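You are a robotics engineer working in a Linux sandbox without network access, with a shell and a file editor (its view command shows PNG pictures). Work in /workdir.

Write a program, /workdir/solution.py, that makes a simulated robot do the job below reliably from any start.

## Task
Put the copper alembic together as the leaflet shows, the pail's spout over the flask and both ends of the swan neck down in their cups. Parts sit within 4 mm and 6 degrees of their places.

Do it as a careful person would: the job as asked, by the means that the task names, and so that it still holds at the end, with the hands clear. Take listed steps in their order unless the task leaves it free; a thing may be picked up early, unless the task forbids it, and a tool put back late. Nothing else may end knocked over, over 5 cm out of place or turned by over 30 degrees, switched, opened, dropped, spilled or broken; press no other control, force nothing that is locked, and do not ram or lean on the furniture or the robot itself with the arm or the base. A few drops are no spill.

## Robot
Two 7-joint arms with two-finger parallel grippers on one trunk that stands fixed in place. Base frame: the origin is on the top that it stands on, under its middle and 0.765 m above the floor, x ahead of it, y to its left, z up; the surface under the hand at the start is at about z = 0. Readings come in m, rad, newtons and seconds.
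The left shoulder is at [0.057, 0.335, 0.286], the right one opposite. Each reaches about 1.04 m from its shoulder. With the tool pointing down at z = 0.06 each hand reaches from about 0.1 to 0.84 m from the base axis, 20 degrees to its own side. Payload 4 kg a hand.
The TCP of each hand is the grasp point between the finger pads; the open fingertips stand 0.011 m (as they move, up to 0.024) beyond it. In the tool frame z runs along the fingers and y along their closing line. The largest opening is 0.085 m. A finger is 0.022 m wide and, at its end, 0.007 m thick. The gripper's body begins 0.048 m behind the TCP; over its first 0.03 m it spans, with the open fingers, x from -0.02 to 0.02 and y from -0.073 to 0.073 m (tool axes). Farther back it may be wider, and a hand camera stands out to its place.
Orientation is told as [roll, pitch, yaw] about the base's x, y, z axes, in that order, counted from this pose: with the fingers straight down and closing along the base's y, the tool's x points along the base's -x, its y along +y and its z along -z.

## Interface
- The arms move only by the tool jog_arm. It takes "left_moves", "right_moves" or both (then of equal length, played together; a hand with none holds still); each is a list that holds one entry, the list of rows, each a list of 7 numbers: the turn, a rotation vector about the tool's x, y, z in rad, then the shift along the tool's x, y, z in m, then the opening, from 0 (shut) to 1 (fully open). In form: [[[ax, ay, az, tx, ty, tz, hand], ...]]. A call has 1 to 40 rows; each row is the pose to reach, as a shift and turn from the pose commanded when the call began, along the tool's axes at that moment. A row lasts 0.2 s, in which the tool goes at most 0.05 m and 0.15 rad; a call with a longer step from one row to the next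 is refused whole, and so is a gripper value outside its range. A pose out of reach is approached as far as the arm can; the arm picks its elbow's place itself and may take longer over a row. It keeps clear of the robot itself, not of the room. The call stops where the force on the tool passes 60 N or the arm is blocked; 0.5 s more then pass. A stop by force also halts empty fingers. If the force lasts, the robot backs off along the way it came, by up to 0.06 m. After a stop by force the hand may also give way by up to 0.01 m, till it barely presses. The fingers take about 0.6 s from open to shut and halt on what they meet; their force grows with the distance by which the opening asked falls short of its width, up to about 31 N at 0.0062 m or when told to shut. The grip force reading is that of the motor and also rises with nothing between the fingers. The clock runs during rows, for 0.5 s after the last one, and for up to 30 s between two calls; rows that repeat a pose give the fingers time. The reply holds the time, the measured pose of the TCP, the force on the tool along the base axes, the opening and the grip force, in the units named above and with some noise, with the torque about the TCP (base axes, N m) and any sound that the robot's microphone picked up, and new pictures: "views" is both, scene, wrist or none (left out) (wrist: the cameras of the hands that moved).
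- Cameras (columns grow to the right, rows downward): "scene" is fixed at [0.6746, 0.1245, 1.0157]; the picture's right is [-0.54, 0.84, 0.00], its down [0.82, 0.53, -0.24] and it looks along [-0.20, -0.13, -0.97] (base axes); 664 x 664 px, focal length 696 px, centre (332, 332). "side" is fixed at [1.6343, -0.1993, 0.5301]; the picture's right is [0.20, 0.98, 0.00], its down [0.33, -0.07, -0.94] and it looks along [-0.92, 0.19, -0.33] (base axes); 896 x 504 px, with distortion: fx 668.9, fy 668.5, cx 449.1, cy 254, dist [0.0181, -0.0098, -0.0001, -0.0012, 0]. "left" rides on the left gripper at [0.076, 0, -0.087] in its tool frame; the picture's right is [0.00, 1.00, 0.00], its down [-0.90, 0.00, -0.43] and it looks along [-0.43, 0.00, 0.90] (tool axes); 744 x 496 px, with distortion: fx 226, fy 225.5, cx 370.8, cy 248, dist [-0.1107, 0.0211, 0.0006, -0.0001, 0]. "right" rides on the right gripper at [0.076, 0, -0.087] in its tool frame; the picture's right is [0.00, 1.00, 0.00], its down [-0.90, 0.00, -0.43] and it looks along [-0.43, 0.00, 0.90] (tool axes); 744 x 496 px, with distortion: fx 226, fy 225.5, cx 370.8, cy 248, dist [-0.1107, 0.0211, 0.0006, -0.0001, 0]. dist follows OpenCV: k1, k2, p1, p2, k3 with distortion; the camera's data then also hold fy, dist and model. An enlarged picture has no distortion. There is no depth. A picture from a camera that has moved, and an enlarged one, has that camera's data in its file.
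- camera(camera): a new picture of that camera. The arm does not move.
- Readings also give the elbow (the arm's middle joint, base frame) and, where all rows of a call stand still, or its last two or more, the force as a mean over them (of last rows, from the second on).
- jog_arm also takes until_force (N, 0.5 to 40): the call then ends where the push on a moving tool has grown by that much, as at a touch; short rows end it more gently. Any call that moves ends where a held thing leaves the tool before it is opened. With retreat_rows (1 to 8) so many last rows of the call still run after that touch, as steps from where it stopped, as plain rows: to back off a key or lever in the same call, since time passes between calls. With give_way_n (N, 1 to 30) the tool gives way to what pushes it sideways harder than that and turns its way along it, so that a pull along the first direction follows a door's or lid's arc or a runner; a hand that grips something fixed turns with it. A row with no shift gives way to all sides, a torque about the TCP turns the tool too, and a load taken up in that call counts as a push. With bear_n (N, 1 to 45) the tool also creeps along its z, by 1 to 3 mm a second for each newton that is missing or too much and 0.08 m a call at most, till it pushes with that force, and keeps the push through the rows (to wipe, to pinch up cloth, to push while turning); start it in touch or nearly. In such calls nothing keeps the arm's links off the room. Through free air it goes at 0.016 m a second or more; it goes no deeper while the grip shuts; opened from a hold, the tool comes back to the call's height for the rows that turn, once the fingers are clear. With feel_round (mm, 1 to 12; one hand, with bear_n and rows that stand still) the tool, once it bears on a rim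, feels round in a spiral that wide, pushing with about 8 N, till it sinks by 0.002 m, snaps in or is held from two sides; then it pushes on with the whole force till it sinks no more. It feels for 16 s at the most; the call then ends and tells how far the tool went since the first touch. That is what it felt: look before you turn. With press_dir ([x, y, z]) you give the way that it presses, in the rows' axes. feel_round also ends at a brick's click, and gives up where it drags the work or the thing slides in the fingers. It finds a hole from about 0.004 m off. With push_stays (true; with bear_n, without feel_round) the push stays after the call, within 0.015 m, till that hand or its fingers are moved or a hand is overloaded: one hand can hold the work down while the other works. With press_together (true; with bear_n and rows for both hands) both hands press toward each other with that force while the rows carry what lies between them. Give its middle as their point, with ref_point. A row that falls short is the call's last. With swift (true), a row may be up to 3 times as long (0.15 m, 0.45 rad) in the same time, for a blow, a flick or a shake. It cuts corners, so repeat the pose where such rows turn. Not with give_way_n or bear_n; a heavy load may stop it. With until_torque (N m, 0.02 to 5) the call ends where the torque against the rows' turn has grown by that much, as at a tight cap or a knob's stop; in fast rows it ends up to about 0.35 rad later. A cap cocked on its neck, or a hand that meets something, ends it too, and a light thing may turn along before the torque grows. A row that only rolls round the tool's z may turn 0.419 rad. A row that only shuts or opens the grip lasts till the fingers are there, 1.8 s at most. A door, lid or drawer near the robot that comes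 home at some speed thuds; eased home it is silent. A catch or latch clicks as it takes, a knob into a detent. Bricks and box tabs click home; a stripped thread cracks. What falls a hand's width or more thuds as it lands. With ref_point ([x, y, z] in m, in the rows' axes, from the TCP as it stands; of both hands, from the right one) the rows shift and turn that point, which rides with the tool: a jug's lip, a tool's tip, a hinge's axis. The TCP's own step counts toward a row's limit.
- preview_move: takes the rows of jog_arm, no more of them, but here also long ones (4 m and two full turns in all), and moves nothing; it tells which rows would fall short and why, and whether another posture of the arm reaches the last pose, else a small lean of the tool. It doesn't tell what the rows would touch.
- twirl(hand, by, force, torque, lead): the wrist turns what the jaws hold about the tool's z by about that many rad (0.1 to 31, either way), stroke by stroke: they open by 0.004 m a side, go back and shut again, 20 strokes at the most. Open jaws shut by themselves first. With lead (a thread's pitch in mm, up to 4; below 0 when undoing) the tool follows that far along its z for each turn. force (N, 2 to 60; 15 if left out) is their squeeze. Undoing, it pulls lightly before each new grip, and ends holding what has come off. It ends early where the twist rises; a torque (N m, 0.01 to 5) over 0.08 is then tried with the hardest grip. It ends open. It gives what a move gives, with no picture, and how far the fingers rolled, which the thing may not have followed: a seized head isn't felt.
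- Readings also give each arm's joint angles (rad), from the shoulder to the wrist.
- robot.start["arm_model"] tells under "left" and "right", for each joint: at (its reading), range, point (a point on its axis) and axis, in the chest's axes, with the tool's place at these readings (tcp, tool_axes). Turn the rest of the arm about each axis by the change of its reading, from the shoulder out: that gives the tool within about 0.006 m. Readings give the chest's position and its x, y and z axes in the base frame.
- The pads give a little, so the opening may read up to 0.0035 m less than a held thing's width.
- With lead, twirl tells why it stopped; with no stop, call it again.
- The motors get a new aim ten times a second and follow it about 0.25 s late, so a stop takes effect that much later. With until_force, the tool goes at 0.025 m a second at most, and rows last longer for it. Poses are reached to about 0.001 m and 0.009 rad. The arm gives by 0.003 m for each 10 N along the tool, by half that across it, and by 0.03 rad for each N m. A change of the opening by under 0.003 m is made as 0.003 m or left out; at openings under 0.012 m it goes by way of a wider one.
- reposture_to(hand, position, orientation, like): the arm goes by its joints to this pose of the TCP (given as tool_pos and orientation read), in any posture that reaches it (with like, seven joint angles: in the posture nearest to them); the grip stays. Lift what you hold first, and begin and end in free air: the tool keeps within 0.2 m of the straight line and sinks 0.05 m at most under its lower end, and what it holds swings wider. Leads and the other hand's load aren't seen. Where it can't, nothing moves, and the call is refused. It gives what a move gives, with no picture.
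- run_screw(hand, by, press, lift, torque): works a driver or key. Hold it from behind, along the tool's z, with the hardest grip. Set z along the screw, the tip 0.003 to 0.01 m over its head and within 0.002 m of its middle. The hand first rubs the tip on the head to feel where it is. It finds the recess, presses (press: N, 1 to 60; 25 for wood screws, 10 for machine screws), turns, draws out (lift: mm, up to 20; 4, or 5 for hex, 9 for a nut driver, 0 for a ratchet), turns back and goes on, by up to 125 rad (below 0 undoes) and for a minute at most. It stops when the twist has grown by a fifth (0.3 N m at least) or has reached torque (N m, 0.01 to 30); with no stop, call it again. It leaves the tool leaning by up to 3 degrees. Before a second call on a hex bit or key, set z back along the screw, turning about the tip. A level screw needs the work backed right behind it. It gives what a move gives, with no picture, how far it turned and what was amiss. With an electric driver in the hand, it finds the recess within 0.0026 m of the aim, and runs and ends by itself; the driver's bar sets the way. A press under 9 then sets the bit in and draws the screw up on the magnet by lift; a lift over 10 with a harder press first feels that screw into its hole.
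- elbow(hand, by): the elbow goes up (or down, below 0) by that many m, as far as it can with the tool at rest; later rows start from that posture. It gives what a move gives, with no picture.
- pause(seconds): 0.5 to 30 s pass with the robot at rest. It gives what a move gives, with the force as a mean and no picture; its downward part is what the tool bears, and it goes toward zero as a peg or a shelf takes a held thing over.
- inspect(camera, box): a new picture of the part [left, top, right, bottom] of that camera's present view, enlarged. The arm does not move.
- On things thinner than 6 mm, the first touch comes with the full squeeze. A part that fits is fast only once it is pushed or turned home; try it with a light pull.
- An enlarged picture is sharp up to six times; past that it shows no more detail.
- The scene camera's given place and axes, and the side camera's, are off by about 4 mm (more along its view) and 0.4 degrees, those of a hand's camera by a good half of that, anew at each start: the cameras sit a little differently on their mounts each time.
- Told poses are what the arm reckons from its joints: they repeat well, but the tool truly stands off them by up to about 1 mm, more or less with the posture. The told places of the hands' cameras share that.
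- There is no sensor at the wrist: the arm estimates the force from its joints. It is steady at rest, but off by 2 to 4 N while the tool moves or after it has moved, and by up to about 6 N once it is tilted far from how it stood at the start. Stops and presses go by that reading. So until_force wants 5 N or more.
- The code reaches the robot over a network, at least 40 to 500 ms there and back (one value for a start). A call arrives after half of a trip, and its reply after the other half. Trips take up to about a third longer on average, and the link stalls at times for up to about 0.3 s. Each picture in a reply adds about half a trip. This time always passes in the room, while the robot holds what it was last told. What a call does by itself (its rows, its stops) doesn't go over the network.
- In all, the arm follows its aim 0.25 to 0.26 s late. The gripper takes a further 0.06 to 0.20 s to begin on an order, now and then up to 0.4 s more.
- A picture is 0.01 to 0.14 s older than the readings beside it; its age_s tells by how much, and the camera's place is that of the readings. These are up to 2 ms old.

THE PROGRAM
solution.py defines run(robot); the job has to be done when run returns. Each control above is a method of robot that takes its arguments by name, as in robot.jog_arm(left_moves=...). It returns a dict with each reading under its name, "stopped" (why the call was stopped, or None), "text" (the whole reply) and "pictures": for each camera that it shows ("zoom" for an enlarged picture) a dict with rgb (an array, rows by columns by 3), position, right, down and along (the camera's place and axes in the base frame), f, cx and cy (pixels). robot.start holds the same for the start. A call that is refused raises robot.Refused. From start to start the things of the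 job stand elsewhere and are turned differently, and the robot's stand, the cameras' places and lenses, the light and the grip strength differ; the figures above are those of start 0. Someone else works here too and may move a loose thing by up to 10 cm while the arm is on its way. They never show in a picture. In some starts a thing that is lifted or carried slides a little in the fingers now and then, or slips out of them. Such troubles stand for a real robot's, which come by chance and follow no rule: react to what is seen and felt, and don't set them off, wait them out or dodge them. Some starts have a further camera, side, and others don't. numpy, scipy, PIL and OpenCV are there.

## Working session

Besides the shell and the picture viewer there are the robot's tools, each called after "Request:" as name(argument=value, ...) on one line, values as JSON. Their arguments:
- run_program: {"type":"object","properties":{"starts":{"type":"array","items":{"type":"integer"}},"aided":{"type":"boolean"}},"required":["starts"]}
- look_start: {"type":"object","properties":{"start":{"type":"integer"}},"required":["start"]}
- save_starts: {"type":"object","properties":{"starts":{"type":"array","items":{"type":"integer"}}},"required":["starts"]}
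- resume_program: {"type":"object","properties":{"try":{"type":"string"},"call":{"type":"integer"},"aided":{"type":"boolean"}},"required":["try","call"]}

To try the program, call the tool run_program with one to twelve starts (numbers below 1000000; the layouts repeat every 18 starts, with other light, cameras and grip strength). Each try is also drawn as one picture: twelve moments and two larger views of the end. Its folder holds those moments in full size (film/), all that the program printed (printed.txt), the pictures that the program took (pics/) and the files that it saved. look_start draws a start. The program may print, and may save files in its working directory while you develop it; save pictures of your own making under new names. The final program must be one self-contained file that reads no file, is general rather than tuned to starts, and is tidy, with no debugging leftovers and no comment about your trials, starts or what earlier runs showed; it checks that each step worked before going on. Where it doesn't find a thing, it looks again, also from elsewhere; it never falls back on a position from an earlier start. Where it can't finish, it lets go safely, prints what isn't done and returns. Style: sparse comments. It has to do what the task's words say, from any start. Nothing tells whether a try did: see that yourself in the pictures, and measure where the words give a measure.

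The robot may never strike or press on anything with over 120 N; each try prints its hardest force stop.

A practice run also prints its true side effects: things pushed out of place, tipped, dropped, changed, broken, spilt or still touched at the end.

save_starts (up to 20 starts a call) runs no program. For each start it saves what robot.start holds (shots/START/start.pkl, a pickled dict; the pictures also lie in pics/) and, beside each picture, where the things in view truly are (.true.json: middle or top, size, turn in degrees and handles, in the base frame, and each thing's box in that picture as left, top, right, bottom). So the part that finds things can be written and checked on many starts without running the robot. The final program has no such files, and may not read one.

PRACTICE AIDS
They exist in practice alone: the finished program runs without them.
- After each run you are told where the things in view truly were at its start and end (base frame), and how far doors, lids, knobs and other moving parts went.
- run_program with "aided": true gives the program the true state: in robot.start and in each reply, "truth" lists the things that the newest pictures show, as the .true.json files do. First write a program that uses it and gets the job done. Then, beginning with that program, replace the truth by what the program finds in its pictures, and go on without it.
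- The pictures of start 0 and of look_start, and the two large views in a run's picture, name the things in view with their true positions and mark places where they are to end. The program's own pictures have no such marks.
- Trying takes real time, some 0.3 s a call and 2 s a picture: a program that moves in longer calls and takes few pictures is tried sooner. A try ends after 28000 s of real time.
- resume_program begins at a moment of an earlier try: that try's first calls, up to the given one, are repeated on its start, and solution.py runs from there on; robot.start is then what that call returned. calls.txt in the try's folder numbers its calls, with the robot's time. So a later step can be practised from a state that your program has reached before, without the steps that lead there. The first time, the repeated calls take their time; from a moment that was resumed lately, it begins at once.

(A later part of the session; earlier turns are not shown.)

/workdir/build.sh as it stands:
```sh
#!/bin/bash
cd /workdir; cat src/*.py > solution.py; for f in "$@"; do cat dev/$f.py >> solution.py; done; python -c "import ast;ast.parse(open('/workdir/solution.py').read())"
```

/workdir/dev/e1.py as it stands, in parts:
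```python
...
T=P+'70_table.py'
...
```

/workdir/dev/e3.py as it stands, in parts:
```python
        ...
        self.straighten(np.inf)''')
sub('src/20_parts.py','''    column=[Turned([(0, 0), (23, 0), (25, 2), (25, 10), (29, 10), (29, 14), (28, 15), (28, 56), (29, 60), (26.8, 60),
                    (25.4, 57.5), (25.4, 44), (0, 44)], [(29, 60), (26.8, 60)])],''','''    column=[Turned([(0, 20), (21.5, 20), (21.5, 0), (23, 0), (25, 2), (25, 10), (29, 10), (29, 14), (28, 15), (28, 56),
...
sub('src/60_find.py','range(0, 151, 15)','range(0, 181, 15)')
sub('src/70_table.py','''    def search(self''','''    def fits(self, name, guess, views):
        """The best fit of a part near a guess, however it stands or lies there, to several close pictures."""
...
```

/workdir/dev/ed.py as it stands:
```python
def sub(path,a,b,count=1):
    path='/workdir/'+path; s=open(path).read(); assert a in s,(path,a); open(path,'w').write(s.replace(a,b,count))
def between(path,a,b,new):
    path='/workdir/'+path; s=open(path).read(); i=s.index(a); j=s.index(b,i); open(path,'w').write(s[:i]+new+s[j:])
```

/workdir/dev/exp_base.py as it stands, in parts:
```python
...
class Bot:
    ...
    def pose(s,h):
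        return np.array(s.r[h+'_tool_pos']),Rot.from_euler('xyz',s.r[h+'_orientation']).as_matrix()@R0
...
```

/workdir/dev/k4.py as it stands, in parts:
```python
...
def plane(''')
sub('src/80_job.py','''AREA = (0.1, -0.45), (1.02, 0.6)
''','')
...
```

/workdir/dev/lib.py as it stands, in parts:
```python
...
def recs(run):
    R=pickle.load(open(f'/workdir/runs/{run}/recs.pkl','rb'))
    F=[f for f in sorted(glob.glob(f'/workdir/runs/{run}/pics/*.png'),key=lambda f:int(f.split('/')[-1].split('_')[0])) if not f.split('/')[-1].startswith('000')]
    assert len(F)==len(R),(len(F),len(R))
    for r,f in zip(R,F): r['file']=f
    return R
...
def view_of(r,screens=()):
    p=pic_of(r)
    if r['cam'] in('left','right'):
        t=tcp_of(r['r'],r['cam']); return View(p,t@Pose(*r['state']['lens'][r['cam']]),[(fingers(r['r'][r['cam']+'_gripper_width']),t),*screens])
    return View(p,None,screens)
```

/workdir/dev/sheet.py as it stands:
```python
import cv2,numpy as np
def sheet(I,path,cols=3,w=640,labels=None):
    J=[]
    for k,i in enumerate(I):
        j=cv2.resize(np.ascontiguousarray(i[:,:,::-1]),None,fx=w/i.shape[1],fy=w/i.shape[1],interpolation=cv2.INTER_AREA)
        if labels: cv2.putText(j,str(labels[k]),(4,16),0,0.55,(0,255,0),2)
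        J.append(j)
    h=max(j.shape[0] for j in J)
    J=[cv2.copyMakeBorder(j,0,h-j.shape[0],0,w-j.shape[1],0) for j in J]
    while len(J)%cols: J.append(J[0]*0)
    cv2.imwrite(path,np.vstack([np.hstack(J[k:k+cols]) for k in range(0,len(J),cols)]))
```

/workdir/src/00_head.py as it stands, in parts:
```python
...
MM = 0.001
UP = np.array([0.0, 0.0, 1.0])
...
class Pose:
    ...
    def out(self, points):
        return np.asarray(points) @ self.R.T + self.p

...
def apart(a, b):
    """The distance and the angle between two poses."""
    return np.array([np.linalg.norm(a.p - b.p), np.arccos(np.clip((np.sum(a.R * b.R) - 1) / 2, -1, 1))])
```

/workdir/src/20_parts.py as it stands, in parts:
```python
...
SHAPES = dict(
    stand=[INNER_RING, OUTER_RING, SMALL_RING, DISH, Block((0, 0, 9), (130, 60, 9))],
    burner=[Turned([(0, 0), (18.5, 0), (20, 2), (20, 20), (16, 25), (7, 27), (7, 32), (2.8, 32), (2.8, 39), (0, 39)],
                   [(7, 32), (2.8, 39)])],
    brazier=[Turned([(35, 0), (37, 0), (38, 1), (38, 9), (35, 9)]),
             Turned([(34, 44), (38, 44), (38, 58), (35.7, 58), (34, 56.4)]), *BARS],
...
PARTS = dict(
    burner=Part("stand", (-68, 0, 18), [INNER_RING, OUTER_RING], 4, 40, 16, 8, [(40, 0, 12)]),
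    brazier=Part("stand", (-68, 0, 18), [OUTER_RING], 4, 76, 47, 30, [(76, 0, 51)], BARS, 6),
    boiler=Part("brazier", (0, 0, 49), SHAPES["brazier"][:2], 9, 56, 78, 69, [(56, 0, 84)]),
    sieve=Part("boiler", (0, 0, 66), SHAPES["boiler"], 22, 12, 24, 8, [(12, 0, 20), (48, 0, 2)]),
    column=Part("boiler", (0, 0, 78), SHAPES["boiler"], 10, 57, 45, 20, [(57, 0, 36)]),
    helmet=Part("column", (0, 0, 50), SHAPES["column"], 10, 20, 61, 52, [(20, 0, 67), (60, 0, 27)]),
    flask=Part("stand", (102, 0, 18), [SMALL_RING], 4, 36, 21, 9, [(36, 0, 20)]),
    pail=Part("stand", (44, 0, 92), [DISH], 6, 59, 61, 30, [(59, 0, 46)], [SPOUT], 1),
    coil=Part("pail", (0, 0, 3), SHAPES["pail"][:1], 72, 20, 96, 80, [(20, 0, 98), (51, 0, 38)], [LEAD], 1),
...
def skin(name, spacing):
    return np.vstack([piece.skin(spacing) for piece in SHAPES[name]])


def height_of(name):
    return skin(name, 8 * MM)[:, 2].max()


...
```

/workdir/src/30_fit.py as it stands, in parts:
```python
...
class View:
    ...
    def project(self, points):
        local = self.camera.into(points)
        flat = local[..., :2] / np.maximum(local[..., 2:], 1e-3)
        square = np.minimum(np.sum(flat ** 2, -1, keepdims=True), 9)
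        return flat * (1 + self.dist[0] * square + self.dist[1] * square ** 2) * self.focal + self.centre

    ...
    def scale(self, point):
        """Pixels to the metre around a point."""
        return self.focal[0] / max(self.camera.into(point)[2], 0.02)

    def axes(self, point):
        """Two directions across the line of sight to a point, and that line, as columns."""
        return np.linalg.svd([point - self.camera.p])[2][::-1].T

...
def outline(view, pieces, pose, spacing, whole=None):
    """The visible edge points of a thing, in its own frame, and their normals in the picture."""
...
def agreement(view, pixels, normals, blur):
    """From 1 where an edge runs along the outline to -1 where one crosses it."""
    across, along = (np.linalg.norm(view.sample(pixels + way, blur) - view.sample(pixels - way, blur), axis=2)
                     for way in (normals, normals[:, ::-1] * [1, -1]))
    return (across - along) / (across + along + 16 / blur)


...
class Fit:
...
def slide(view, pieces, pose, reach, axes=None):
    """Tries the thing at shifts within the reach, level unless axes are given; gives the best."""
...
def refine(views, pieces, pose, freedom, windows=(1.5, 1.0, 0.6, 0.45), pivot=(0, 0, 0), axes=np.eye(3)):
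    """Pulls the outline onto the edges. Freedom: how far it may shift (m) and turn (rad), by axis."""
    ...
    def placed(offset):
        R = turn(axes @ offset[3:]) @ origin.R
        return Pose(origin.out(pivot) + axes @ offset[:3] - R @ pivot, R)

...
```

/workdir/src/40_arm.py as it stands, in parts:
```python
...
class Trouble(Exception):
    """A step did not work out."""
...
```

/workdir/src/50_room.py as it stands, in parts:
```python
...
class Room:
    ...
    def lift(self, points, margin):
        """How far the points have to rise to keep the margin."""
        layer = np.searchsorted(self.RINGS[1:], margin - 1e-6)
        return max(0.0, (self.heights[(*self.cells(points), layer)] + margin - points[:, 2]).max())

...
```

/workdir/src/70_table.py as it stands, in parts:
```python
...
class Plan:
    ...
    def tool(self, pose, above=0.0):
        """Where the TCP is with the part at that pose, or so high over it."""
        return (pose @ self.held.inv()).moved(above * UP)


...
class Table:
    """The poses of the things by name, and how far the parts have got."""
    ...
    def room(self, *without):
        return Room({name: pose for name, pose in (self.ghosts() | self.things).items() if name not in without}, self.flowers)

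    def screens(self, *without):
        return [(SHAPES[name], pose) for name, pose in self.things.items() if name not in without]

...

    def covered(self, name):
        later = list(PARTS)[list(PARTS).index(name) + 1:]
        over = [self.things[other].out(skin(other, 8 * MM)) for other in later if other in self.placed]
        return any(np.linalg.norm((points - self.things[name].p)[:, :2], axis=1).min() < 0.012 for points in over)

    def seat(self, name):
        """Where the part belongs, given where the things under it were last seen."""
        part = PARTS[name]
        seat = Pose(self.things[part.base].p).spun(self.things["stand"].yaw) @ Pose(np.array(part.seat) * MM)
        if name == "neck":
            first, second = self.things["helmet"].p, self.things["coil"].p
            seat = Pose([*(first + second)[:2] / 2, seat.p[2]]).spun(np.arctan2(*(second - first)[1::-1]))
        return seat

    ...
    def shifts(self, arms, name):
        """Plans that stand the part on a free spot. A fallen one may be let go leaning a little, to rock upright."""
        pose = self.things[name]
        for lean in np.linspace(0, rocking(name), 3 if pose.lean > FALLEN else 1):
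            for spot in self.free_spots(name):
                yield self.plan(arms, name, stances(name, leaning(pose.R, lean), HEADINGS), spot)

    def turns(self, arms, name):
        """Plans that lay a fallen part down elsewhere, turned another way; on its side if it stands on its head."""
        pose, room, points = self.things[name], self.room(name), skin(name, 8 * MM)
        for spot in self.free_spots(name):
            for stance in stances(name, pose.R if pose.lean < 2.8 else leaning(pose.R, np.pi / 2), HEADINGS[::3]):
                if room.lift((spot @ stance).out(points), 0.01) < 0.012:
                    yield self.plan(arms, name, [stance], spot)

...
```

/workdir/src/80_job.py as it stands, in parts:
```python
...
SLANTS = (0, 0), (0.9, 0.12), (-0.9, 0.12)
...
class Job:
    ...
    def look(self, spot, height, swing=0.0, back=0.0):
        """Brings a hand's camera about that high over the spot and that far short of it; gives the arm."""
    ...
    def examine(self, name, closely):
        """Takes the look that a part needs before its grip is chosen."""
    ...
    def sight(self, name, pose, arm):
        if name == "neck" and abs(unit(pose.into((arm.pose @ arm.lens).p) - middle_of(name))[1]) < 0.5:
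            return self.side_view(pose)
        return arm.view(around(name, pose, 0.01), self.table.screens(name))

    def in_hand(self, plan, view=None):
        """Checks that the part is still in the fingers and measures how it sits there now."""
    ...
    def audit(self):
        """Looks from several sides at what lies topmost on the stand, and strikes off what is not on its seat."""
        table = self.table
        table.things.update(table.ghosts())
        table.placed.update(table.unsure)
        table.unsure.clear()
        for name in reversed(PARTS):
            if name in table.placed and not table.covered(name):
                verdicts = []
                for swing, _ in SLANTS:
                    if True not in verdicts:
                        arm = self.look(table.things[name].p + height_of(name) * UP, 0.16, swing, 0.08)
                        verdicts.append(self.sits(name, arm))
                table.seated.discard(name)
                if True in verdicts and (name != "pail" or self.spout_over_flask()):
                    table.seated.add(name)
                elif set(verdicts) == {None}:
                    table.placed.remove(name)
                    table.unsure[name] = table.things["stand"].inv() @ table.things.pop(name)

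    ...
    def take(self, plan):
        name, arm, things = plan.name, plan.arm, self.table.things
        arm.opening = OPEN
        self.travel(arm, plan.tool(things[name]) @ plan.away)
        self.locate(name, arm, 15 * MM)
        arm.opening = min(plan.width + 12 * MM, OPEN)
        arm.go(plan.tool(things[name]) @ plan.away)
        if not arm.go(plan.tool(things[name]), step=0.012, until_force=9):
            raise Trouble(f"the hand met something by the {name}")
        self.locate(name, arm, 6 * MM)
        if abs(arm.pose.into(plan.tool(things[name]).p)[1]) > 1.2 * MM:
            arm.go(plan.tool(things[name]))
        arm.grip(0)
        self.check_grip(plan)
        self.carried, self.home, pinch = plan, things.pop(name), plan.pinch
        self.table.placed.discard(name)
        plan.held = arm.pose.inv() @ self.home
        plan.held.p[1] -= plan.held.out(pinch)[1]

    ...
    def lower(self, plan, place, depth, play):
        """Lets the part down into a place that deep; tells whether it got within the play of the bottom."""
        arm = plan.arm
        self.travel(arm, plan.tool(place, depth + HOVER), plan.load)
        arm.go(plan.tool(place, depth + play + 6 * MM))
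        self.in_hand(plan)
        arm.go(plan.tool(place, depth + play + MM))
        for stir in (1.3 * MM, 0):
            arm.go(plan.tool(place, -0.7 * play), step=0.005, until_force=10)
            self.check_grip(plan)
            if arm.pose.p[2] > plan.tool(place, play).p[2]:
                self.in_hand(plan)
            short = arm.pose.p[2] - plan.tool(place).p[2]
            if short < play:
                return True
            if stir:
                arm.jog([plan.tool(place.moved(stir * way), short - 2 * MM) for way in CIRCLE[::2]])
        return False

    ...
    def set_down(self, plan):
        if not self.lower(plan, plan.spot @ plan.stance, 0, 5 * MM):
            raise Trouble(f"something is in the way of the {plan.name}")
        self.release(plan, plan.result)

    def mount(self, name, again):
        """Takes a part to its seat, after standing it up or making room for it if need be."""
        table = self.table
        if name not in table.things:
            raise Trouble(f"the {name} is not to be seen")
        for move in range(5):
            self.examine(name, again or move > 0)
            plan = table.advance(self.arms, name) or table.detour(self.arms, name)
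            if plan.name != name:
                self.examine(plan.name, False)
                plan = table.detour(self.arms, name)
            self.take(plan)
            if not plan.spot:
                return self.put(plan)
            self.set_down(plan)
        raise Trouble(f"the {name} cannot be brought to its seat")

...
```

```bash
cd /workdir && for r in 55 58 59; do echo == $r; grep -v straighten runs/020_start$r/log.txt | awk '/PLAN neck/{c++} c>=2' | cut -c1-190 | grep -v "MOVED\|SEARCH" | head -44; done
```

```text
== 55
[1078 2526s] PLAN neck left [401. 149.  35.] w10 head -6->-134 tilt -45->50 FALLEN cpu 0.3
[1082 2549s]   see take neck : neck e0.98 s0.88 shift [-0.4  0.2  0. ] vs truth [-62.7   7.   17.3] yaw -0
[1084 2554s]   guarded True err [ 0.8 -0.6  0.6] F [ 4.1 -1.3 -1.5] lag [ 0.2 -0.4 -0. ]
[1085 2554s]   see take neck : neck e0.81 s0.85 shift [-2.8 -0.2  0. ] vs truth [-65.5   6.7  17.3] yaw 0
[1092 2568s]   hand e1.00 s0.99 shift [-0.4  0.2 -3.8] turn [0.4 0.1 0.2] w 10.6 SLID
[1092 2568s]   see put neck : coil e1.34 s0.73 shift [ 0.5  1.4 -0. ] vs truth [-0.3  0.   1. ] yaw -2
[1092 2568s]   see put neck : helmet e1.18 s0.85 shift [ 0.1 -0.9 -0. ] vs truth [-0.2 -0.3 -0. ] yaw 1
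[1095 2571s]   hand e0.91 s0.98 shift [-0.1  0.1  0.6] turn [ 0.  -0.6  0.2] w 10.6 
[1097 2575s]   guarded True err [0.2 0.7 0. ] F [ 3.5 -1.8 -1.3] lag [0.2 0.6 0.1]
[1101 2580s]   sits neck True e0.98 s0.81 off [-0.3  0.1 -2.5] lean 0.3 vs truth [ 0.9  1.4 -1.5] yaw 1 [0.189, 0.314]
[1104 2590s] END real 2966 {'neck', 'sieve', 'pail', 'burner', 'coil', 'brazier', 'helmet', 'flask', 'boiler', 'column'} {'jog_arm': 1838, 'reposture_to': 421, 'inspect': 179, 'camera': 14} 
== 58
[1131 2736s] PLAN neck left [305. 111.  35.] w10 head -115->-113 tilt -29->68 FALLEN cpu 0.3
[1135 2758s]   see take neck : neck e0.90 s1.00 shift [0.5 0.5 0. ] vs truth [33.6 53.1 25.7] yaw 0
[1137 2764s]   guarded True err [-0.6 -0.2 -0.6] F [-0.4 -0.2  0.5] lag [-0.7  0.4 -0.4]
[1138 2764s]   see take neck : neck e0.91 s1.00 shift [ 0.6 -0.   0. ] vs truth [34.2 53.1 25.7] yaw 0
[1144 2776s]   hand e0.88 s0.97 shift [ 0.1 -0.  -1.4] turn [-0.1 -6.7 -0.1] w 10.5 SLID
[1144 2776s]   see put neck : coil e1.48 s0.81 shift [ 1.6  0.6 -0. ] vs truth [0.  0.5 1. ] yaw 6
[1144 2776s]   see put neck : helmet e0.96 s0.97 shift [-0.7 -0.4 -0. ] vs truth [ 1.  -0.9 -0. ] yaw -54
[1147 2780s]   hand e0.68 s0.94 shift [ 0.1 -0.1 -7. ] turn [ 0.1 -6.3 -0.1] w 10.5 SLID
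[1149 2784s]   guarded True err [-1.  -0.7  1.7] F [ 1.  -2.   4.6] lag [-0.5  0.8 -0.4]
[1150 2786s]    !! jog_arm None ['heard: thud'] at [0.4992, 0.0055, 0.234] rows 3
[1153 2789s]   sits neck None e0.26 s0.89 off [-0.8  0.4 -1.4] lean 0.7 vs truth [122.1  26.8 207.6] yaw 38 [-0.019, 0.044]
[1153 2789s] TROUBLE in put : the neck does not sit right
[1156 2796s]   sits neck None e0.32 s0.90 off [-0.1  0.2 -0.9] lean 0.4 vs truth [122.9  26.5 208.1] yaw 38 [-0.019, 0.044]
[1160 2803s]   sits neck None e0.33 s0.87 off [-0.2 -5.6 -6. ] lean 0.3 vs truth [122.8  20.7 203. ] yaw 38 [-0.019, 0.044]
[1165 2814s]   sits neck None e0.28 s0.87 off [ 3.3 -2.9 -2.3] lean 0.3 vs truth [126.3  23.5 206.7] yaw 38 [-0.019, 0.044]
[1171 2825s]   sits coil True e0.98 s0.67 off [ 1.2  1.1 -1.1] lean 0.1 vs truth [ 0.6 -0.  -0.1] yaw 7 [0.094, 0.199]
[1175 2831s]   sits helmet True e1.46 s0.95 off [-0.2 -0.1 -0.8] lean 0.5 vs truth [ 0.5 -0.6 -0.8] yaw -53 [0.195, 0.263]
[1234 2988s] STUDY neck e1.13 at [412. -71.  11.] lean 76 guess off 18 | truth err [-1. -1. -2.] tilt 76 cpu 13
[1249 3033s] STUDY neck e1.09 at [412. -71.  12.] lean 75 guess off 0 | truth err [-1. -1. -1.] tilt 76 cpu 13
[1249 3033s] PLAN neck none cpu 0.3
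[1249 3033s] DETOUR
[1249 3033s] SHIFT neck left [383. -19.  30.] w10 head -173->-83 tilt -10->-10 FALLEN cpu 1.2 [399. 338.   8.] lean 75
[1252 3055s]   see take neck : neck e0.98 s0.88 shift [-0.9  0.5  0. ] vs truth [-61.5  -8.2  15.3] yaw 1
[1254 3061s]   guarded True err [-0.2  0.5 -0.8] F [0.9 0.3 0.1] lag [ 0.8  0.1 -0.5]
[1255 3061s]   see take neck : neck e1.00 s0.65 shift [1.6 0.2 0. ] vs truth [-60.   -8.   15.3] yaw 0
[1261 3076s]   hand e1.07 s0.58 shift [-0.2 -0.2  0. ] turn [ 0.1  0.1 -0.3] w 9.9 
[1263 3079s]   guarded True err [-0.3  0.6  2.6] F [-0.5 -0.5  6.8] lag [-0.3  0.4 -0.4]
[1279 3121s]   look cpu 4.2
[1280 3121s] STUDY neck e1.21 at [399. 338.  17.] lean 90 guess off 1 | truth err [ 1. -1.  0.] tilt 88 cpu 12
[1280 3121s] PLAN neck none cpu 0.2
[1280 3121s] DETOUR
[1280 3121s] SHIFT neck left [346. 314.  41.] w10 head 99->-81 tilt -10->-10 FALLEN cpu 1.4 [359. 298.   8.] lean 90
[1285 3148s]   see take neck : neck e0.86 s1.00 shift [ 0.1 -0.3 -0. ] vs truth [ 10.7 -62.3  10.7] yaw 0
[1287 3153s]   guarded True err [ 0.2 -0.8  0.2] F [-0.6 -0.8  1.6] lag [-0.  -1.3  0.5]
[1288 3153s]   see take neck : neck e0.98 s1.00 shift [ 0.2 -0.3 -0. ] vs truth [ 10.8 -62.6  10.7] yaw 0
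[1295 3170s]   hand e0.90 s0.95 shift [-0.3  0.3  0.4] turn [ 0.1  0.2 -0.2] w 10.5 
[1297 3173s]   guarded True err [ 0.2 -0.3  1.4] F [ 0.5 -0.5  7.2] lag [-0.1 -0.2  0. ]
[1311 3207s]   look cpu 2.0
[1312 3207s] STUDY neck e1.16 at [360. 298.  15.] lean 94 guess off 1 | truth err [1. 1. 0.] tilt 93 cpu 13
[1312 3207s] PLAN neck right [311. 249.  36.] w10 head -81->50 tilt -40->54 FALLEN cpu 0.7
[1321 3243s]   see take neck : neck e1.28 s1.00 shift [1.4 1.2 0. ] vs truth [-7.1 63.4 16.5] yaw -1
[1323 3248s]   guarded True err [-0.4  0.4  0. ] F [-1.3 -0.7  1.8] lag [0.2 0.1 0.7]
[1324 3248s]   see take neck : neck e1.07 s0.95 shift [0.5 1.5 0. ] vs truth [-6.6 64.9 16.5] yaw -1
[1333 3267s]   hand e0.94 s0.93 shift [ 3.5 -0.  -7.9] turn [ 0.   0.1 -0. ] w 10.5 SLID
== 59
[1159 2945s] PLAN neck none cpu 0.3
[1159 2945s] DETOUR
[1159 2945s] SHIFT neck left [527.  96.  33.] w10 head 10->-170 tilt -14->-14 FALLEN cpu 1.4 [421. 359.   8.] lean 82
[1164 2972s]   see take neck : neck e0.72 s0.98 shift [ 4.  -0.8 -0. ] vs truth [66.   9.5  7.8] yaw 0
[1166 2978s]   guarded True err [ 0.3 -0.5  0.4] F [ 0.2 -1.1  1.3] lag [ 0.  -0.2  1. ]
[1167 2978s]   see take neck : neck e0.79 s0.67 shift [-3.7 -0.4 -0. ] vs truth [62.3  9.1  7.8] yaw 0
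[1174 2995s]   hand e1.23 s0.64 shift [-0.4  0.1  0.9] turn [ 0.   2.6 -0.3] w 10.4 SLID
[1176 2998s]   guarded True err [-0.1  0.7  1.2] F [ 0.6 -1.1  0.5] lag [-0.4  0.5  0.8]
[1193 3045s]   look cpu 3.6
[1194 3045s] STUDY neck e0.94 at [423. 361.  20.] lean 96 guess off 3 | truth err [-1.  1.  2.] tilt 95 cpu 13
[1194 3045s] PLAN neck none cpu 0.2
[1194 3045s] DETOUR
[1194 3045s] SHIFT neck left [397. 414.  40.] w10 head 9->-81 tilt -5->-5 FALLEN cpu 1.2 [421. 359.   8.] lean 96
[1196 3064s]   see take neck : neck e0.76 s1.00 shift [ 0.6 -1.7 -0. ] vs truth [-61.6 -10.6  21.9] yaw -1
[1198 3070s]   guarded True err [0.7 0.1 0. ] F [ 0.7 -0.4  2. ] lag [ 0.7 -0.2 -0.2]
[1199 3070s]   see take neck : neck e0.66 s1.00 shift [-0.1  0.8 -0. ] vs truth [-61.7  -9.8  21.9] yaw -1
[1204 3080s]   hand e0.90 s0.95 shift [-1.1  0.3  2.7] turn [-0.1  0.1  0. ] w 10.4 SLID
[1206 3084s]   guarded True err [ 1.  -0.6  0.6] F [ 0.5 -1.3  1.8] lag [ 1.1 -0.4  0.3]
[1222 3127s]   look cpu 4.6
[1223 3127s] STUDY neck e0.89 at [422. 359.  19.] lean 93 guess off 2 | truth err [-2.  2.  1.] tilt 96 cpu 12
[1223 3127s] PLAN neck right [470. 374.  39.] w10 head -65->63 tilt -43->49 FALLEN cpu 0.4
[1231 3162s]   see take neck : neck e0.67 s0.98 shift [ 2.3 -6.5  0. ] vs truth [-9.4 56.7 21.3] yaw -1
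[1233 3168s]   guarded True err [ 0.4 -0.8 -0.9] F [-1.7  1.6  1.5] lag [ 0.4 -0.1 -0.5]
[1234 3168s]   see take neck : neck e0.73 s0.92 shift [ 0.3 -3.2 -0. ] vs truth [-9.1 53.5 21.3] yaw -0
[1244 3190s]   hand e0.93 s0.99 shift [-4.2 -0.   6.5] turn [ 0.  -3.1  0. ] w 10.4 SLID
[1244 3190s]   see put neck : coil e1.06 s1.00 shift [-0.5 -0.7 -0. ] vs truth [-0.1  1.3  1. ] yaw -2
[1244 3190s]   see put neck : helmet e0.82 s1.00 shift [-0.2  0.6 -0. ] vs truth [ 0.9  0.5 -0. ] yaw 162
[1247 3195s]   hand e0.92 s0.99 shift [0.8 0.1 0.3] turn [-0.1  0.5  0.1] w 10.4 
[1249 3199s]   guarded True err [-0.3 -0.3  0.4] F [-0.7  2.6  1.8] lag [-0.2 -0.  -0.5]
[1253 3204s]   sits neck True e1.12 s0.89 off [-0.7 -1.1 -1.7] lean 0.3 vs truth [ 0.7  0.3 -0.7] yaw -0 [0.189, 0.314]
[1258 3217s] END real 3617 {'burner', 'boiler', 'helmet', 'pail', 'flask', 'neck', 'column', 'brazier', 'coil', 'sieve'} {'jog_arm': 2177, 'reposture_to': 504, 'inspect': 219, 'camera': 15} 
```

```bash
cd /workdir && python - <<'E'
import sys; sys.path.insert(0,'dev')
from ed import *
f='src/20_parts.py'
sub(f,'[(76, 0, 51)]','[(76, 0, 51), (76, 0, 5)]')
sub(f,'[(56, 0, 84)]','[(56, 0, 84), (67, 0, 1)]')
sub(f,'[(57, 0, 36)]','[(57, 0, 36), (57, 0, 20)]')
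sub(f,'[(20, 0, 67), (60, 0, 27)]','[(20, 0, 67), (60, 0, 27), (50, 0, 2)]')
sub(f,'[(36, 0, 20)]','[(36, 0, 20), (36, 0, 8)]')
sub(f,'[(59, 0, 46)]','[(59, 0, 46), (58, 0, 20)]')
f='src/70_table.py'
between(f,'    def covered(','    def seat(','''    def cover(self, name):
        """The topmost of the parts that have been placed over this one's seat, or None."""
        for other in list(PARTS)[:list(PARTS).index(name):-1]:
            if other in self.placed:
                points = self.things[other].out(skin(other, 8 * MM)) - self.seat(name).p
                if np.hypot(*points.T[:2]).min() < 0.012:
                    return self.cover(other) or other

''')
sub(f,'''                if room.lift((spot @ stance).out(points), 0.01) < 0.012:''','''                if room.lift((spot @ stance).out(points), 0.01) < 0.012 and apart(spot @ stance, pose)[0] > 0.02:''')
f='src/80_job.py'
sub(f,'''if name in table.placed and not table.covered(name):''','''if name in table.placed and (name == "flask" or not table.cover(name)):''')
sub(f,'''at what lies topmost on the stand''','''at what shows on the stand''')
sub(f,'''            if arm.pose.p[2] > plan.tool(place, play).p[2]:
                self.in_hand(plan)
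            short = arm.pose.p[2] - plan.tool(place).p[2]
            if short < play:
                return True
''','''            if plan.name == "neck" or arm.pose.p[2] > plan.tool(place, play).p[2]:
                self.in_hand(plan)
            short = arm.pose.p[2] - plan.tool(place).p[2]
            if short < play:
                return np.abs(arm.pose.out(plan.load) - plan.tool(place).out(plan.load)).max() < 2.5 * play
''')
sub(f,'''        for move in range(5):
            self.examine(name, again or move > 0)''','''        while cover := table.cover(name):
            plan = next(filter(None, table.shifts(self.arms, cover)), None)
            if cover == "neck" or not plan:
                raise Trouble(f"the {cover} is in the way of the {name}")
            self.take(plan)
            self.set_down(plan)
        for move in range(5):
            self.examine(name, again or move > 0)''')
sub(f,'''        self.table.placed.discard(name)
''','''        self.table.placed.discard(name)
        self.table.seated.discard(name)
''')
E
cat dev/t6.py; cat dev/slip.py; cat dev/drop.py
```

```text
from t4 import *
import collections
def lying(n,lean,yaw):
    R=turn(np.radians(lean)*np.array([1,0,0]))@turn(UP*np.random.default_rng(int(yaw*100)).choice([-1,1])*2.1*(n=='pail'))
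    return stances(n,R,[yaw])[0]
def ways(j,tb,p): return ''
if __name__=='__main__':
  C=collections.defaultdict(collections.Counter)
  for i in range(int(sys.argv[1]),int(sys.argv[2])):
    k,j,tb=layout(i); t=time.time(); out=[]; rng=np.random.default_rng(i)
    for n in PARTS:
        home=tb.things[n]; room=tb.room(n)
        for _ in range(200):
            p=home.p+rng.uniform(0,1)*(tb.seat(n).p-home.p)+rng.normal(0,0.035,3); p[2]=tb.floor(p)
            lean=rng.choice(dict(burner=(132,132,90),boiler=(20,100),sieve=(127,),helmet=(119,),neck=(90,-90)).get(n,(90,))); pose=lying(n,lean,rng.uniform(0,6.28)).moved(p)
            if room.lift(pose.out(skin(n,4*MM)),0.002)<0.004 and p[2]<0.01: break
        tb.things[n]=pose; s=''
        for step in range(3):
            q=tb.advance(j.arms,n)
            if q: s+=f'w{q.width*1e3:.0f}{q.arm.side[0]}{tilt(q.tool(tb.things[n])):.0f}>{tilt(q.tool((q.spot or tb.seat(n))@q.stance)):.0f}'+('~' if q.stance.lean>0.01 else '')+ways(j,tb,q); kind='direct' if step==0 else 'detour'; break
            try: q=tb.detour(j.arms,n); s+=f'D({q.name[:3]}{ways(j,tb,q)})'; tb.things[q.name]=q.spot@q.stance
            except Trouble: s+='NONE'; kind='none'; break
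        C[n][kind+('!' if '!' in s else '')]+=1
        out.append(f'{n[:3]}{lean} {s}')
        tb.things[n]=tb.seat(n); tb.seated.add(n); tb.placed.add(n)
    print(k,'|'.join(out),'%.0f'%(time.time()-t),flush=True)
  print({n:dict(c) for n,c in C.items()})

# ---- experiment: the harness opens the fingers during a carry
_spy=Spy.__getattr__; DROPPED={}; RNG=[None]; FROM=[0]
def spy(s,name):
    call=_spy(s,name)
    def slipping(**kw):
        j=JOB[0]; p=j and j.carried
        if RNG[0] is None:
            RNG[0]=np.random.default_rng(int(s.start['right_tool_pos'][0]*1e6)+int(s.start['pictures']['scene']['rgb'].sum())); FROM[0]=int(RNG[0].choice(FIRSTS))
        key=p and p.arm.side+'_moves'
        if name!='jog_arm' or not p or p.spot or key not in kw or len(kw[key][0])<14 or not TAG[0].startswith('put') or DROPPED.get(p.name) or list(PARTS).index(p.name)<FROM[0]: return call(**kw)
        DROPPED[p.name]=1; rows=kw[key][0]; k=int(RNG[0].integers(7,min(18,len(rows)-3)))
        kw[key]=[[[*r[:6],0.0 if i<k else min(1.0,(p.arm.width+0.012)/OPEN)] for i,r in enumerate(rows[:k+3])]]
        r=dict(call(**kw)); r['stopped']='emulated slip'; log('DROP',p.name,'row',k,'of',len(rows),'tcp',np.round(np.array(r[p.arm.side+'_tool_pos'])*1e3))
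        s.robot.pause(seconds=1); return r
    return slipping
Spy.__getattr__=spy
FIRSTS=[0,0,0,2,4,6]

# ---- experiment: let parts fall at random places, take the close views
def assemble(self):
    rng=np.random.default_rng(int(self.robot.start['right_tool_pos'][0]*1e6)); table=self.table
    for arm in self.arms: arm.unwind(); arm.calibrate()
    self.find_furniture(0); self.find_parts(0)
    for name in ('burner','flask','brazier','pail'):
        table.things['keep']=table.things[name]; keep=table.things.pop('keep')
        for swing,_ in SLANTS:
            table.things[name]=table.seat(name)
            try: self.sits(name,self.look(table.things[name].p+height_of(name)*UP,0.16,swing,0.08))
            except Trouble: pass
        table.things[name]=keep
    for name in PARTS:
        try:
            if TRUTH[NAMES[name]]['tilt']>3: continue
            if name!='neck': table.things[name]=true_pose(name)
            room=table.room(name); home=table.things[name]
            for _ in range(300):
                p=home.p+rng.uniform(0,1)*(table.things['stand'].p-home.p)+rng.normal(0,0.05,3); p[2]=table.floor(p)
                if room.lift(skin(name,8*MM)*[1.3,1.3,1]+p,0.004)<0.016:
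                    plan=table.plan(self.arms,name,[Pose(R=turn(rng.uniform(0.6,1.1)*bearing(a))@home.R) for a in rng.uniform(0,6.28,6)],Pose(p+0.06*UP))
                    if plan: break
            self.take(plan); arm=plan.arm
            self.travel(arm,plan.tool(plan.spot@plan.stance),plan.load); self.carried=None
            arm.grip(OPEN); arm.go(arm.aim.moved(0.08*UP)); self.robot.pause(seconds=3); self.robot.camera(camera=arm.side); self.robot.camera(camera='scene')
            t=TRUTH[NAMES[name]]; log('DROP',name,t['centre'],t['tilt'])
            if t['centre'][2]>0 and not self.study([name],np.array([*t['centre'][:2]+rng.normal(0,0.008,2),0.02])):
                table.things[name]=Pose(t['centre'])@Pose(-middle_of(name))
        except (Trouble,self.robot.Refused) as e:
            log('trouble',e)
            try: self.free_hands()
            except Trouble: pass
Job.assemble=assemble
```

```bash
cd /workdir && cat > dev/empty.py <<'E'

# ---- experiment: pictures of empty and filled seats; pretend once that the flask is off its seat
_mount=Job.mount; SHOT=set(); FAKED=[]
def shots(self,name,kind):
    table=self.table; keep=table.things[name]
    for swing,_ in SLANTS:
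        if kind=='empty': table.things[name]=table.seat(name)
        TAG[0]=kind+' '+name
        try: self.sight(name,table.things[name],self.look(table.things[name].p+height_of(name)*UP,0.16,swing,0.08))
        except Trouble: pass
    table.things[name]=keep; TAG[0]=''
def mount(self,name,again):
    new=name not in SHOT and name in self.table.things
    if new: shots(self,name,'empty')
    _mount(self,name,again)
    if name not in SHOT: SHOT.add(name); shots(self,name,'full')
    if name=='coil' and not FAKED:
        FAKED.append(1); shots(self,'flask','full'); self.audit(); log('FAKE',self.table.seated); self.table.seated.discard('flask')
Job.mount=mount
E
./build.sh tail empty; cd dev; (OMP_NUM_THREADS=1 nohup python t6.py 0 8 > /tmp/t6.txt 2>&1 &)
```

```text
(no output)
```

Request:
run_program(starts=[67,68,69], aided=true)

```text
start 67: the program ran to its end; ended at 1644 s after 696 calls; force stops 0; side effects: none; picture: runs/028_start67/film.png
truly, at the start (base frame, m): alembic stand middle [0.486, 0.072, 0.049], turned 135.0 degrees; spirit burner middle [0.867, -0.009, 0.028], turned 134.0 degrees; onion helmet middle [0.643, -0.057, 0.042], turned 134.0 degrees; iron brazier ring middle [0.787, 0.067, 0.037], turned 134.0 degrees; lavender column middle [0.703, -0.145, 0.038], turned 134.0 degrees; copper boiler middle [0.786, -0.073, 0.052], turned 134.0 degrees; swan neck middle [0.31, 0.247, 0.075], turned 134.0 degrees; brass sieve middle [0.719, 0.175, 0.015], turned -87.0 degrees; cooling coil middle [0.483, 0.339, 0.061], turned 145.0 degrees; cooling pail middle [0.419, 0.427, 0.046], turned -155.0 degrees; blue glass flask middle [0.325, 0.366, 0.036], turned -166.0 degrees; alembic leaflet middle [0.328, -0.061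, 0.133], turned 134.0 degrees; alembic part tray middle [0.379, 0.355, 0.043], turned 134.0 degrees; flower bunch middle [0.606, -0.35, 0.254], turned 45.0 degrees; flower jug middle [0.633, -0.352, 0.101], turned -5.0 degrees
truly, at the end (base frame, m): alembic stand middle [0.486, 0.072, 0.049], turned 135.0 degrees; spirit burner middle [0.534, 0.025, 0.038], turned 74.0 degrees; onion helmet middle [0.535, 0.026, 0.229], turned 134.0 degrees; iron brazier ring middle [0.534, 0.025, 0.047], turned 136.0 degrees; lavender column middle [0.535, 0.026, 0.175], turned 179.0 degrees; copper boiler middle [0.535, 0.026, 0.111], turned -166.0 degrees; swan neck middle [0.495, 0.064, 0.251], turned 137.0 degrees; brass sieve middle [0.534, 0.026, 0.148], turned -86.0 degrees; cooling coil middle [0.454, 0.103, 0.147], turned 137.0 degrees; cooling pail middle [0.443, 0.114, 0.13], turned 136.0 degrees; blue glass flask middle [0.414, 0.144, 0.046], turned -135.0 degrees; flower bunch middle [0.606, -0.35, 0.254], turned 45.0 degrees; alembic part tray middle [0.379, 0.355, 0.043], turned 134.0 degrees; alembic leaflet middle [0.328, -0.061, 0.133], turned 134.0 degrees
The alembic is put together.

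start 68: the program ran to its end; ended at 1638 s after 691 calls; force stops 0; side effects: none; picture: runs/028_start68/film.png
truly, at the start (base frame, m): alembic stand middle [0.472, -0.087, 0.049], turned 138.0 degrees; spirit burner middle [0.867, -0.15, 0.028], turned 134.0 degrees; onion helmet middle [0.643, -0.199, 0.042], turned 134.0 degrees; iron brazier ring middle [0.622, -0.043, 0.029], turned -67.0 degrees; lavender column middle [0.703, -0.286, 0.038], turned 134.0 degrees; copper boiler middle [0.786, -0.214, 0.052], turned 134.0 degrees; swan neck middle [0.3, 0.092, 0.075], turned 136.0 degrees; brass sieve middle [0.701, 0.046, 0.015], turned -105.0 degrees; cooling coil middle [0.375, 0.124, 0.061], turned -70.0 degrees; cooling pail middle [0.437, 0.24, 0.046], turned 111.0 degrees; blue glass flask middle [0.294, 0.254, 0.036], turned 17.0 degrees; alembic leaflet middle [0.305, -0.239, 0.133], turned 128.0 degrees; flower bunch middle [0.606, -0.491, 0.254], turned 45.0 degrees; alembic part tray middle [0.366, 0.203, 0.043], turned 136.0 degrees; flower jug middle [0.633, -0.493, 0.101], turned -5.0 degrees; alembic part tray middle [0.76, -0.183, 0.007], turned 134.0 degrees
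truly, at the end (base frame, m): alembic stand middle [0.472, -0.087, 0.049], turned 138.0 degrees; spirit burner middle [0.523, -0.132, 0.038], turned 167.0 degrees; onion helmet middle [0.524, -0.132, 0.229], turned 137.0 degrees; iron brazier ring middle [0.523, -0.132, 0.047], turned -102.0 degrees; lavender column middle [0.524, -0.132, 0.175], turned 122.0 degrees; copper boiler middle [0.524, -0.132, 0.111], turned 137.0 degrees; swan neck middle [0.483, -0.095, 0.251], turned 138.0 degrees; brass sieve middle [0.523, -0.132, 0.148], turned -102.0 degrees; cooling coil middle [0.44, -0.057, 0.147], turned 140.0 degrees; cooling pail middle [0.428, -0.047, 0.13], turned 138.0 degrees; blue glass flask middle [0.397, -0.019, 0.046], turned 93.0 degrees; alembic leaflet middle [0.305, -0.239, 0.133], turned 128.0 degrees; flower bunch middle [0.606, -0.491, 0.254], turned 45.0 degrees; alembic part tray middle [0.366, 0.203, 0.043], turned 136.0 degrees
The alembic is put together.

start 69: the program ran to its end; ended at 1677 s after 737 calls; force stops 0; side effects: none; picture: runs/028_start69/film.png
truly, at the start (base frame, m): alembic stand middle [0.482, -0.069, 0.049], turned 137.0 degrees; spirit burner middle [0.636, -0.057, 0.02], turned 82.0 degrees; onion helmet middle [0.643, -0.199, 0.042], turned 134.0 degrees; iron brazier ring middle [0.703, 0.018, 0.029], turned -150.0 degrees; lavender column middle [0.703, -0.286, 0.038], turned 134.0 degrees; copper boiler middle [0.786, -0.214, 0.052], turned 134.0 degrees; swan neck middle [0.31, 0.105, 0.075], turned 134.0 degrees; brass sieve middle [0.715, -0.129, 0.023], turned 134.0 degrees; cooling coil middle [0.395, 0.142, 0.061], turned -36.0 degrees; cooling pail middle [0.446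, 0.278, 0.046], turned 143.0 degrees; blue glass flask middle [0.294, 0.264, 0.036], turned -99.0 degrees; alembic leaflet middle [0.31, -0.254, 0.133], turned 142.0 degrees; flower bunch middle [0.606, -0.491, 0.254], turned 45.0 degrees; alembic part tray middle [0.379, 0.213, 0.043], turned 134.0 degrees; flower jug middle [0.633, -0.493, 0.101], turned -5.0 degrees; alembic part tray middle [0.76, -0.183, 0.007], turned 134.0 degrees
truly, at the end (base frame, m): alembic stand middle [0.482, -0.069, 0.049], turned 137.0 degrees; spirit burner middle [0.532, -0.115, 0.038], turned 84.0 degrees; onion helmet middle [0.532, -0.115, 0.229], turned 132.0 degrees; iron brazier ring middle [0.531, -0.116, 0.047], turned -163.0 degrees; lavender column middle [0.532, -0.115, 0.175], turned 121.0 degrees; copper boiler middle [0.532, -0.116, 0.111], turned 136.0 degrees; swan neck middle [0.491, -0.077, 0.251], turned 138.0 degrees; brass sieve middle [0.531, -0.116, 0.148], turned 136.0 degrees; cooling coil middle [0.45, -0.039, 0.147], turned 139.0 degrees; cooling pail middle [0.438, -0.029, 0.13], turned 137.0 degrees; blue glass flask middle [0.407, -0.001, 0.046], turned -23.0 degrees; alembic leaflet middle [0.31, -0.254, 0.133], turned 142.0 degrees; flower bunch middle [0.606, -0.491, 0.254], turned 45.0 degrees; alembic part tray middle [0.379, 0.213, 0.043], turned 134.0 degrees
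Setback: the helmet is not where it was.
The alembic is put together.
```

```bash
cd /workdir && ./build.sh; mkdir -p dev/data; for r in runs/028_*; do cp -al $r dev/data/; done; cat /tmp/t6.txt | tail -1; for r in 67 68 69; do echo == $r; grep -v straighten runs/028_start$r/log.txt | grep "FAKE\|SHIFT\|TROUBLE\|sits flask\|sits neck\|MOVED\|STUDY\|END" | cut -c1-170; done; tail -8 runs/028_start69/log.txt | cut -c1-170; grep -B3 TROUBLE runs/028_start69/log.txt | cut -c1-170
cat > dev/h9.py <<'E'
from lib import *
import collections
D=collections.defaultdict(list)
for run in sys.argv[1:]:
    for r in recs(run):
        kind,_,n=r['tag'].partition(' ')
        if kind not in('empty','full','sits') or n=='neck': continue
        tb=Table({k:Pose(*p) for k,p in r['state']['things'].items()}); pose=tb.things[n]; P=SHAPES[n]
        v=view_of(r,tb.screens(n))
        f=refine([v],P,slide(v,P,pose,8*MM,v.axes(pose.p).T[:2]),[3*MM]*3+[0.03]*3)
        pts,N,_=outline(v,P,f.pose,MM); top=pts[:,2]>0.65*height_of(n)
        a=agreement(v,v.project(f.pose.out(pts[top]))[None],N[top],0.2*MM*v.scale(pose.p)).mean() if top.any() else 0
        D[n,kind].append((f.evidence,a))
for n in PARTS:
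    for kind in('empty','full','sits'):
        if D[n,kind]: print(n,kind,' '.join('%.0f/%.0f'%(100*e,100*a) for e,a in D[n,kind]))
E
cd dev; OMP_NUM_THREADS=1 python h9.py 028_start67 028_start68 028_start69
```

```text
FileNotFoundError: [Errno 2] No such file or directory: '/workdir/runs/011_start18/recs.pkl'
== 67
[415 992s]   sits flask True e1.55 s0.85 off [-0.2  0.7  0.1] lean 0.1 vs truth [0.1 0.4 0.1] yaw 165 [0.018, 0.074]
[549 1292s]   sits flask True e1.57 s0.93 off [-0.5  0.3  0.2] lean 0.0 vs truth [0.4 0.5 0.2] yaw 165 [0.018, 0.074]
[552 1300s] FAKE {'flask', 'brazier', 'helmet', 'sieve', 'column', 'boiler', 'coil', 'burner', 'pail'}
[599 1400s]   sits flask True e1.56 s0.85 off [ 0.3 -0.3 -0. ] lean 0.2 vs truth [-0.7  0.9 -0. ] yaw 165 [0.018, 0.074]
[664 1546s] STUDY neck e1.33 at [309. 247.  74.] lean 0 guess off 1 | truth err [-1.  0. -1.] tilt 0 cpu 70
[683 1612s]   sits neck True e1.07 s0.89 off [-1.1 -1.2 -1.5] lean 0.5 vs truth [-1.5  0.1 -0.5] yaw -1 [0.189, 0.314]
[696 1644s] END real 1541 {'flask', 'brazier', 'helmet', 'sieve', 'column', 'neck', 'boiler', 'coil', 'burner', 'pail'} {'jog_arm': 879, 'reposture_to': 236, 'inspect': 1
== 68
[378 902s]   sits flask True e1.45 s0.83 off [-0.3 -0.   0.6] lean 0.4 vs truth [ 1.5 -1.   0.6] yaw -15 [0.018, 0.074]
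[522 1231s]   sits flask True e1.34 s0.90 off [-0.7  1.4  0.3] lean 0.2 vs truth [1.2 0.2 0.3] yaw -15 [0.018, 0.074]
[526 1245s] FAKE {'column', 'sieve', 'coil', 'burner', 'boiler', 'pail', 'helmet', 'brazier', 'flask'}
[579 1363s]   sits flask True e1.49 s0.85 off [ 0.1 -0.1  0.5] lean 0.2 vs truth [ 0.6 -0.2  0.5] yaw -15 [0.018, 0.074]
[593 1396s] STUDY pail e1.39 at [604. 113.  37.] lean 0 guess off 14 | truth err [ 2. -1. -1.] tilt 0 cpu 28
[679 1608s]   sits neck True e1.00 s0.81 off [ 0.  -0.1 -1.9] lean 0.3 vs truth [ 0.7  0.2 -0.9] yaw 0 [0.189, 0.314]
[691 1638s] END real 1513 {'column', 'sieve', 'flask', 'coil', 'burner', 'boiler', 'pail', 'helmet', 'neck', 'brazier'} {'jog_arm': 881, 'reposture_to': 241, 'inspect': 1
== 69
[292 675s]    MOVED onion helmet [0.643, -0.199, 0.042] 134.0 -> [0.704, -0.161, 0.042] 131.0 0
[329 747s] TROUBLE in believe : the helmet is not where it was
[369 860s] STUDY helmet e1.05 at [ 705. -162.   42.] lean 1 guess off 2 | truth err [ 1. -1. -0.] tilt 0 cpu 27
[434 1029s]   sits flask True e1.47 s0.84 off [ 0.2 -0.5  0.7] lean 0.2 vs truth [ 0.4 -0.   0.7] yaw 99 [0.018, 0.074]
[581 1342s]   sits flask True e1.47 s1.00 off [ 0.2 -0.5  0.6] lean 0.2 vs truth [ 0.2 -0.7  0.6] yaw 99 [0.018, 0.074]
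[589 1362s] FAKE {'burner', 'flask', 'column', 'helmet', 'brazier', 'sieve', 'pail', 'coil', 'boiler'}
[642 1474s]   sits flask True e1.51 s0.84 off [-0.1 -0.8  0.7] lean 0.2 vs truth [0.7 0.2 0.7] yaw 100 [0.018, 0.074]
[725 1649s]   sits neck True e0.97 s0.84 off [ 0.  -0.5 -1.5] lean 0.2 vs truth [ 0.7 -0.4 -0.5] yaw -1 [0.189, 0.314]
[737 1677s] END real 1614 {'burner', 'flask', 'column', 'helmet', 'brazier', 'neck', 'sieve', 'pail', 'coil', 'boiler'} {'jog_arm': 894, 'reposture_to': 247, 'inspect': 1
[715 1632s]   see put neck : helmet e1.08 s1.00 shift [1.3 0.7 0. ] vs truth [ 1.   0.3 -0. ] yaw -130
[718 1637s]   hand e1.01 s0.92 shift [ 0.5 -0.   0.6] turn [ 0.1 -0.   0. ] w 10.4 
[720 1642s]   guarded True err [ 0.3 -0.   0.1] F [-1.5  0.5  0.4] lag [0.2 0.4 0.1]
[721 1642s]   hand e0.94 s0.84 shift [ 0.3 -0.  -0.7] turn [0.1 0.  0. ] w 10.4 
[725 1649s]   sits neck True e0.97 s0.84 off [ 0.  -0.5 -1.5] lean 0.2 vs truth [ 0.7 -0.4 -0.5] yaw -1 [0.189, 0.314]
[733 1666s]   straighten left [-0.16, 0.5, -0.72, 1.38, -0.3, 1.14, 1.3] -> [0.29, 0.41, 0.01, 1.39, -0.66, 1.28, 1.55]
[737 1677s]   straighten left [0.1, -0.41, 0.26, 1.97, -0.21, 1.4, -0.44] -> [-0.35, -0.38, 0.02, 1.96, -0.33, 1.47, -0.22]
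[737 1677s] END real 1614 {'burner', 'flask', 'column', 'helmet', 'brazier', 'neck', 'sieve', 'pail', 'coil', 'boiler'} {'jog_arm': 894, 'reposture_to': 247, 'inspect': 1
[326 740s] PLAN helmet right [ 644. -199.   87.] w20 head 15->17 tilt -0->0 cost cpu 0.5
[328 747s]   straighten right [0.04, 0.85, -0.37, 1.13, 0.3, 1.21, -0.14] -> [0.22, 0.82, -0.0, 1.13, 0.0, 1.19, 0.04]
[329 747s]   see take helmet : helmet e0.41 s1.00 shift [-7.3 -0.1  0. ] vs truth [-67.6 -37.7  -0. ] yaw -131
[329 747s] TROUBLE in believe : the helmet is not where it was
burner empty 61/3 89/4 70/-1 79/-0 94/-1 80/-0 70/-0 73/0 85/0
burner full 140/53 140/59 143/63 145/54 140/55 140/53 145/51 145/55 136/53
burner sits 168/62 151/57 131/46
brazier empty 40/8 37/12 38/8 35/16 33/16 36/9 42/14 44/14 45/20
brazier full 109/49 121/49 114/50 93/40 97/42 109/48 99/43 103/44 103/46
brazier sits 110/51 107/46 123/51
boiler empty 21/-2 25/2 20/-0 16/-2 18/-2 21/-0 20/-2 23/-2 31/1
boiler full 141/60 148/64 156/71 140/59 140/60 144/61 137/56 137/56 138/57
boiler sits 148/62 147/61 140/56
sieve empty 54/9 58/10 47/14 33/10 40/10 39/14 46/9 53/9 55/11
sieve full 149/57 138/47 157/62 138/44 141/41 149/55 146/41 143/40 146/52
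sieve sits 150/47 142/43 145/39
column empty 35/4 35/5 35/6 26/0 31/3 37/1 37/1 34/-0 49/-2
column full 140/64 141/61 142/67 135/56 134/56 142/63 130/54 132/53 137/62
column sits 160/66 145/63 144/63 129/53
helmet empty 53/-3 50/1 57/-4 44/-7 40/-5 48/-1 58/-3 47/-2 62/-5 54/-3 49/-3 59/-6
helmet full 133/51 143/54 134/58 145/57 140/55 138/55 136/51 131/53 144/57
helmet sits 132/47 147/61 141/52 143/56 131/52 141/53
flask empty 83/10 84/12 70/7 92/9 68/8 64/3 71/5 85/8 91/7
flask full 148/59 154/59 141/53 158/53 157/56 144/51 159/61 154/51 149/55 141/48 154/49 149/52 149/53 142/49 146/54 146/50 141/49 147/52
flask sits 155/60 157/54 156/57 145/56 134/43 149/55 147/59 147/49 151/58
pail empty 30/3 23/-1 25/1 25/1 27/1 33/0 25/-0 32/5 26/1
pail full 140/63 142/62 144/71 140/62 135/59 138/65 135/61 134/59 137/63
pail sits 143/58 139/58 139/60 139/60 136/57 139/58
coil empty 28/5 27/4 46/5 33/5 24/6 31/4 27/6 34/2 33/3
coil full 104/50 107/50 108/58 102/56 101/53 105/55 101/56 102/52 110/57
coil sits 106/51 108/51 108/59 98/48 107/55 100/53 105/49 101/54 108/55
```

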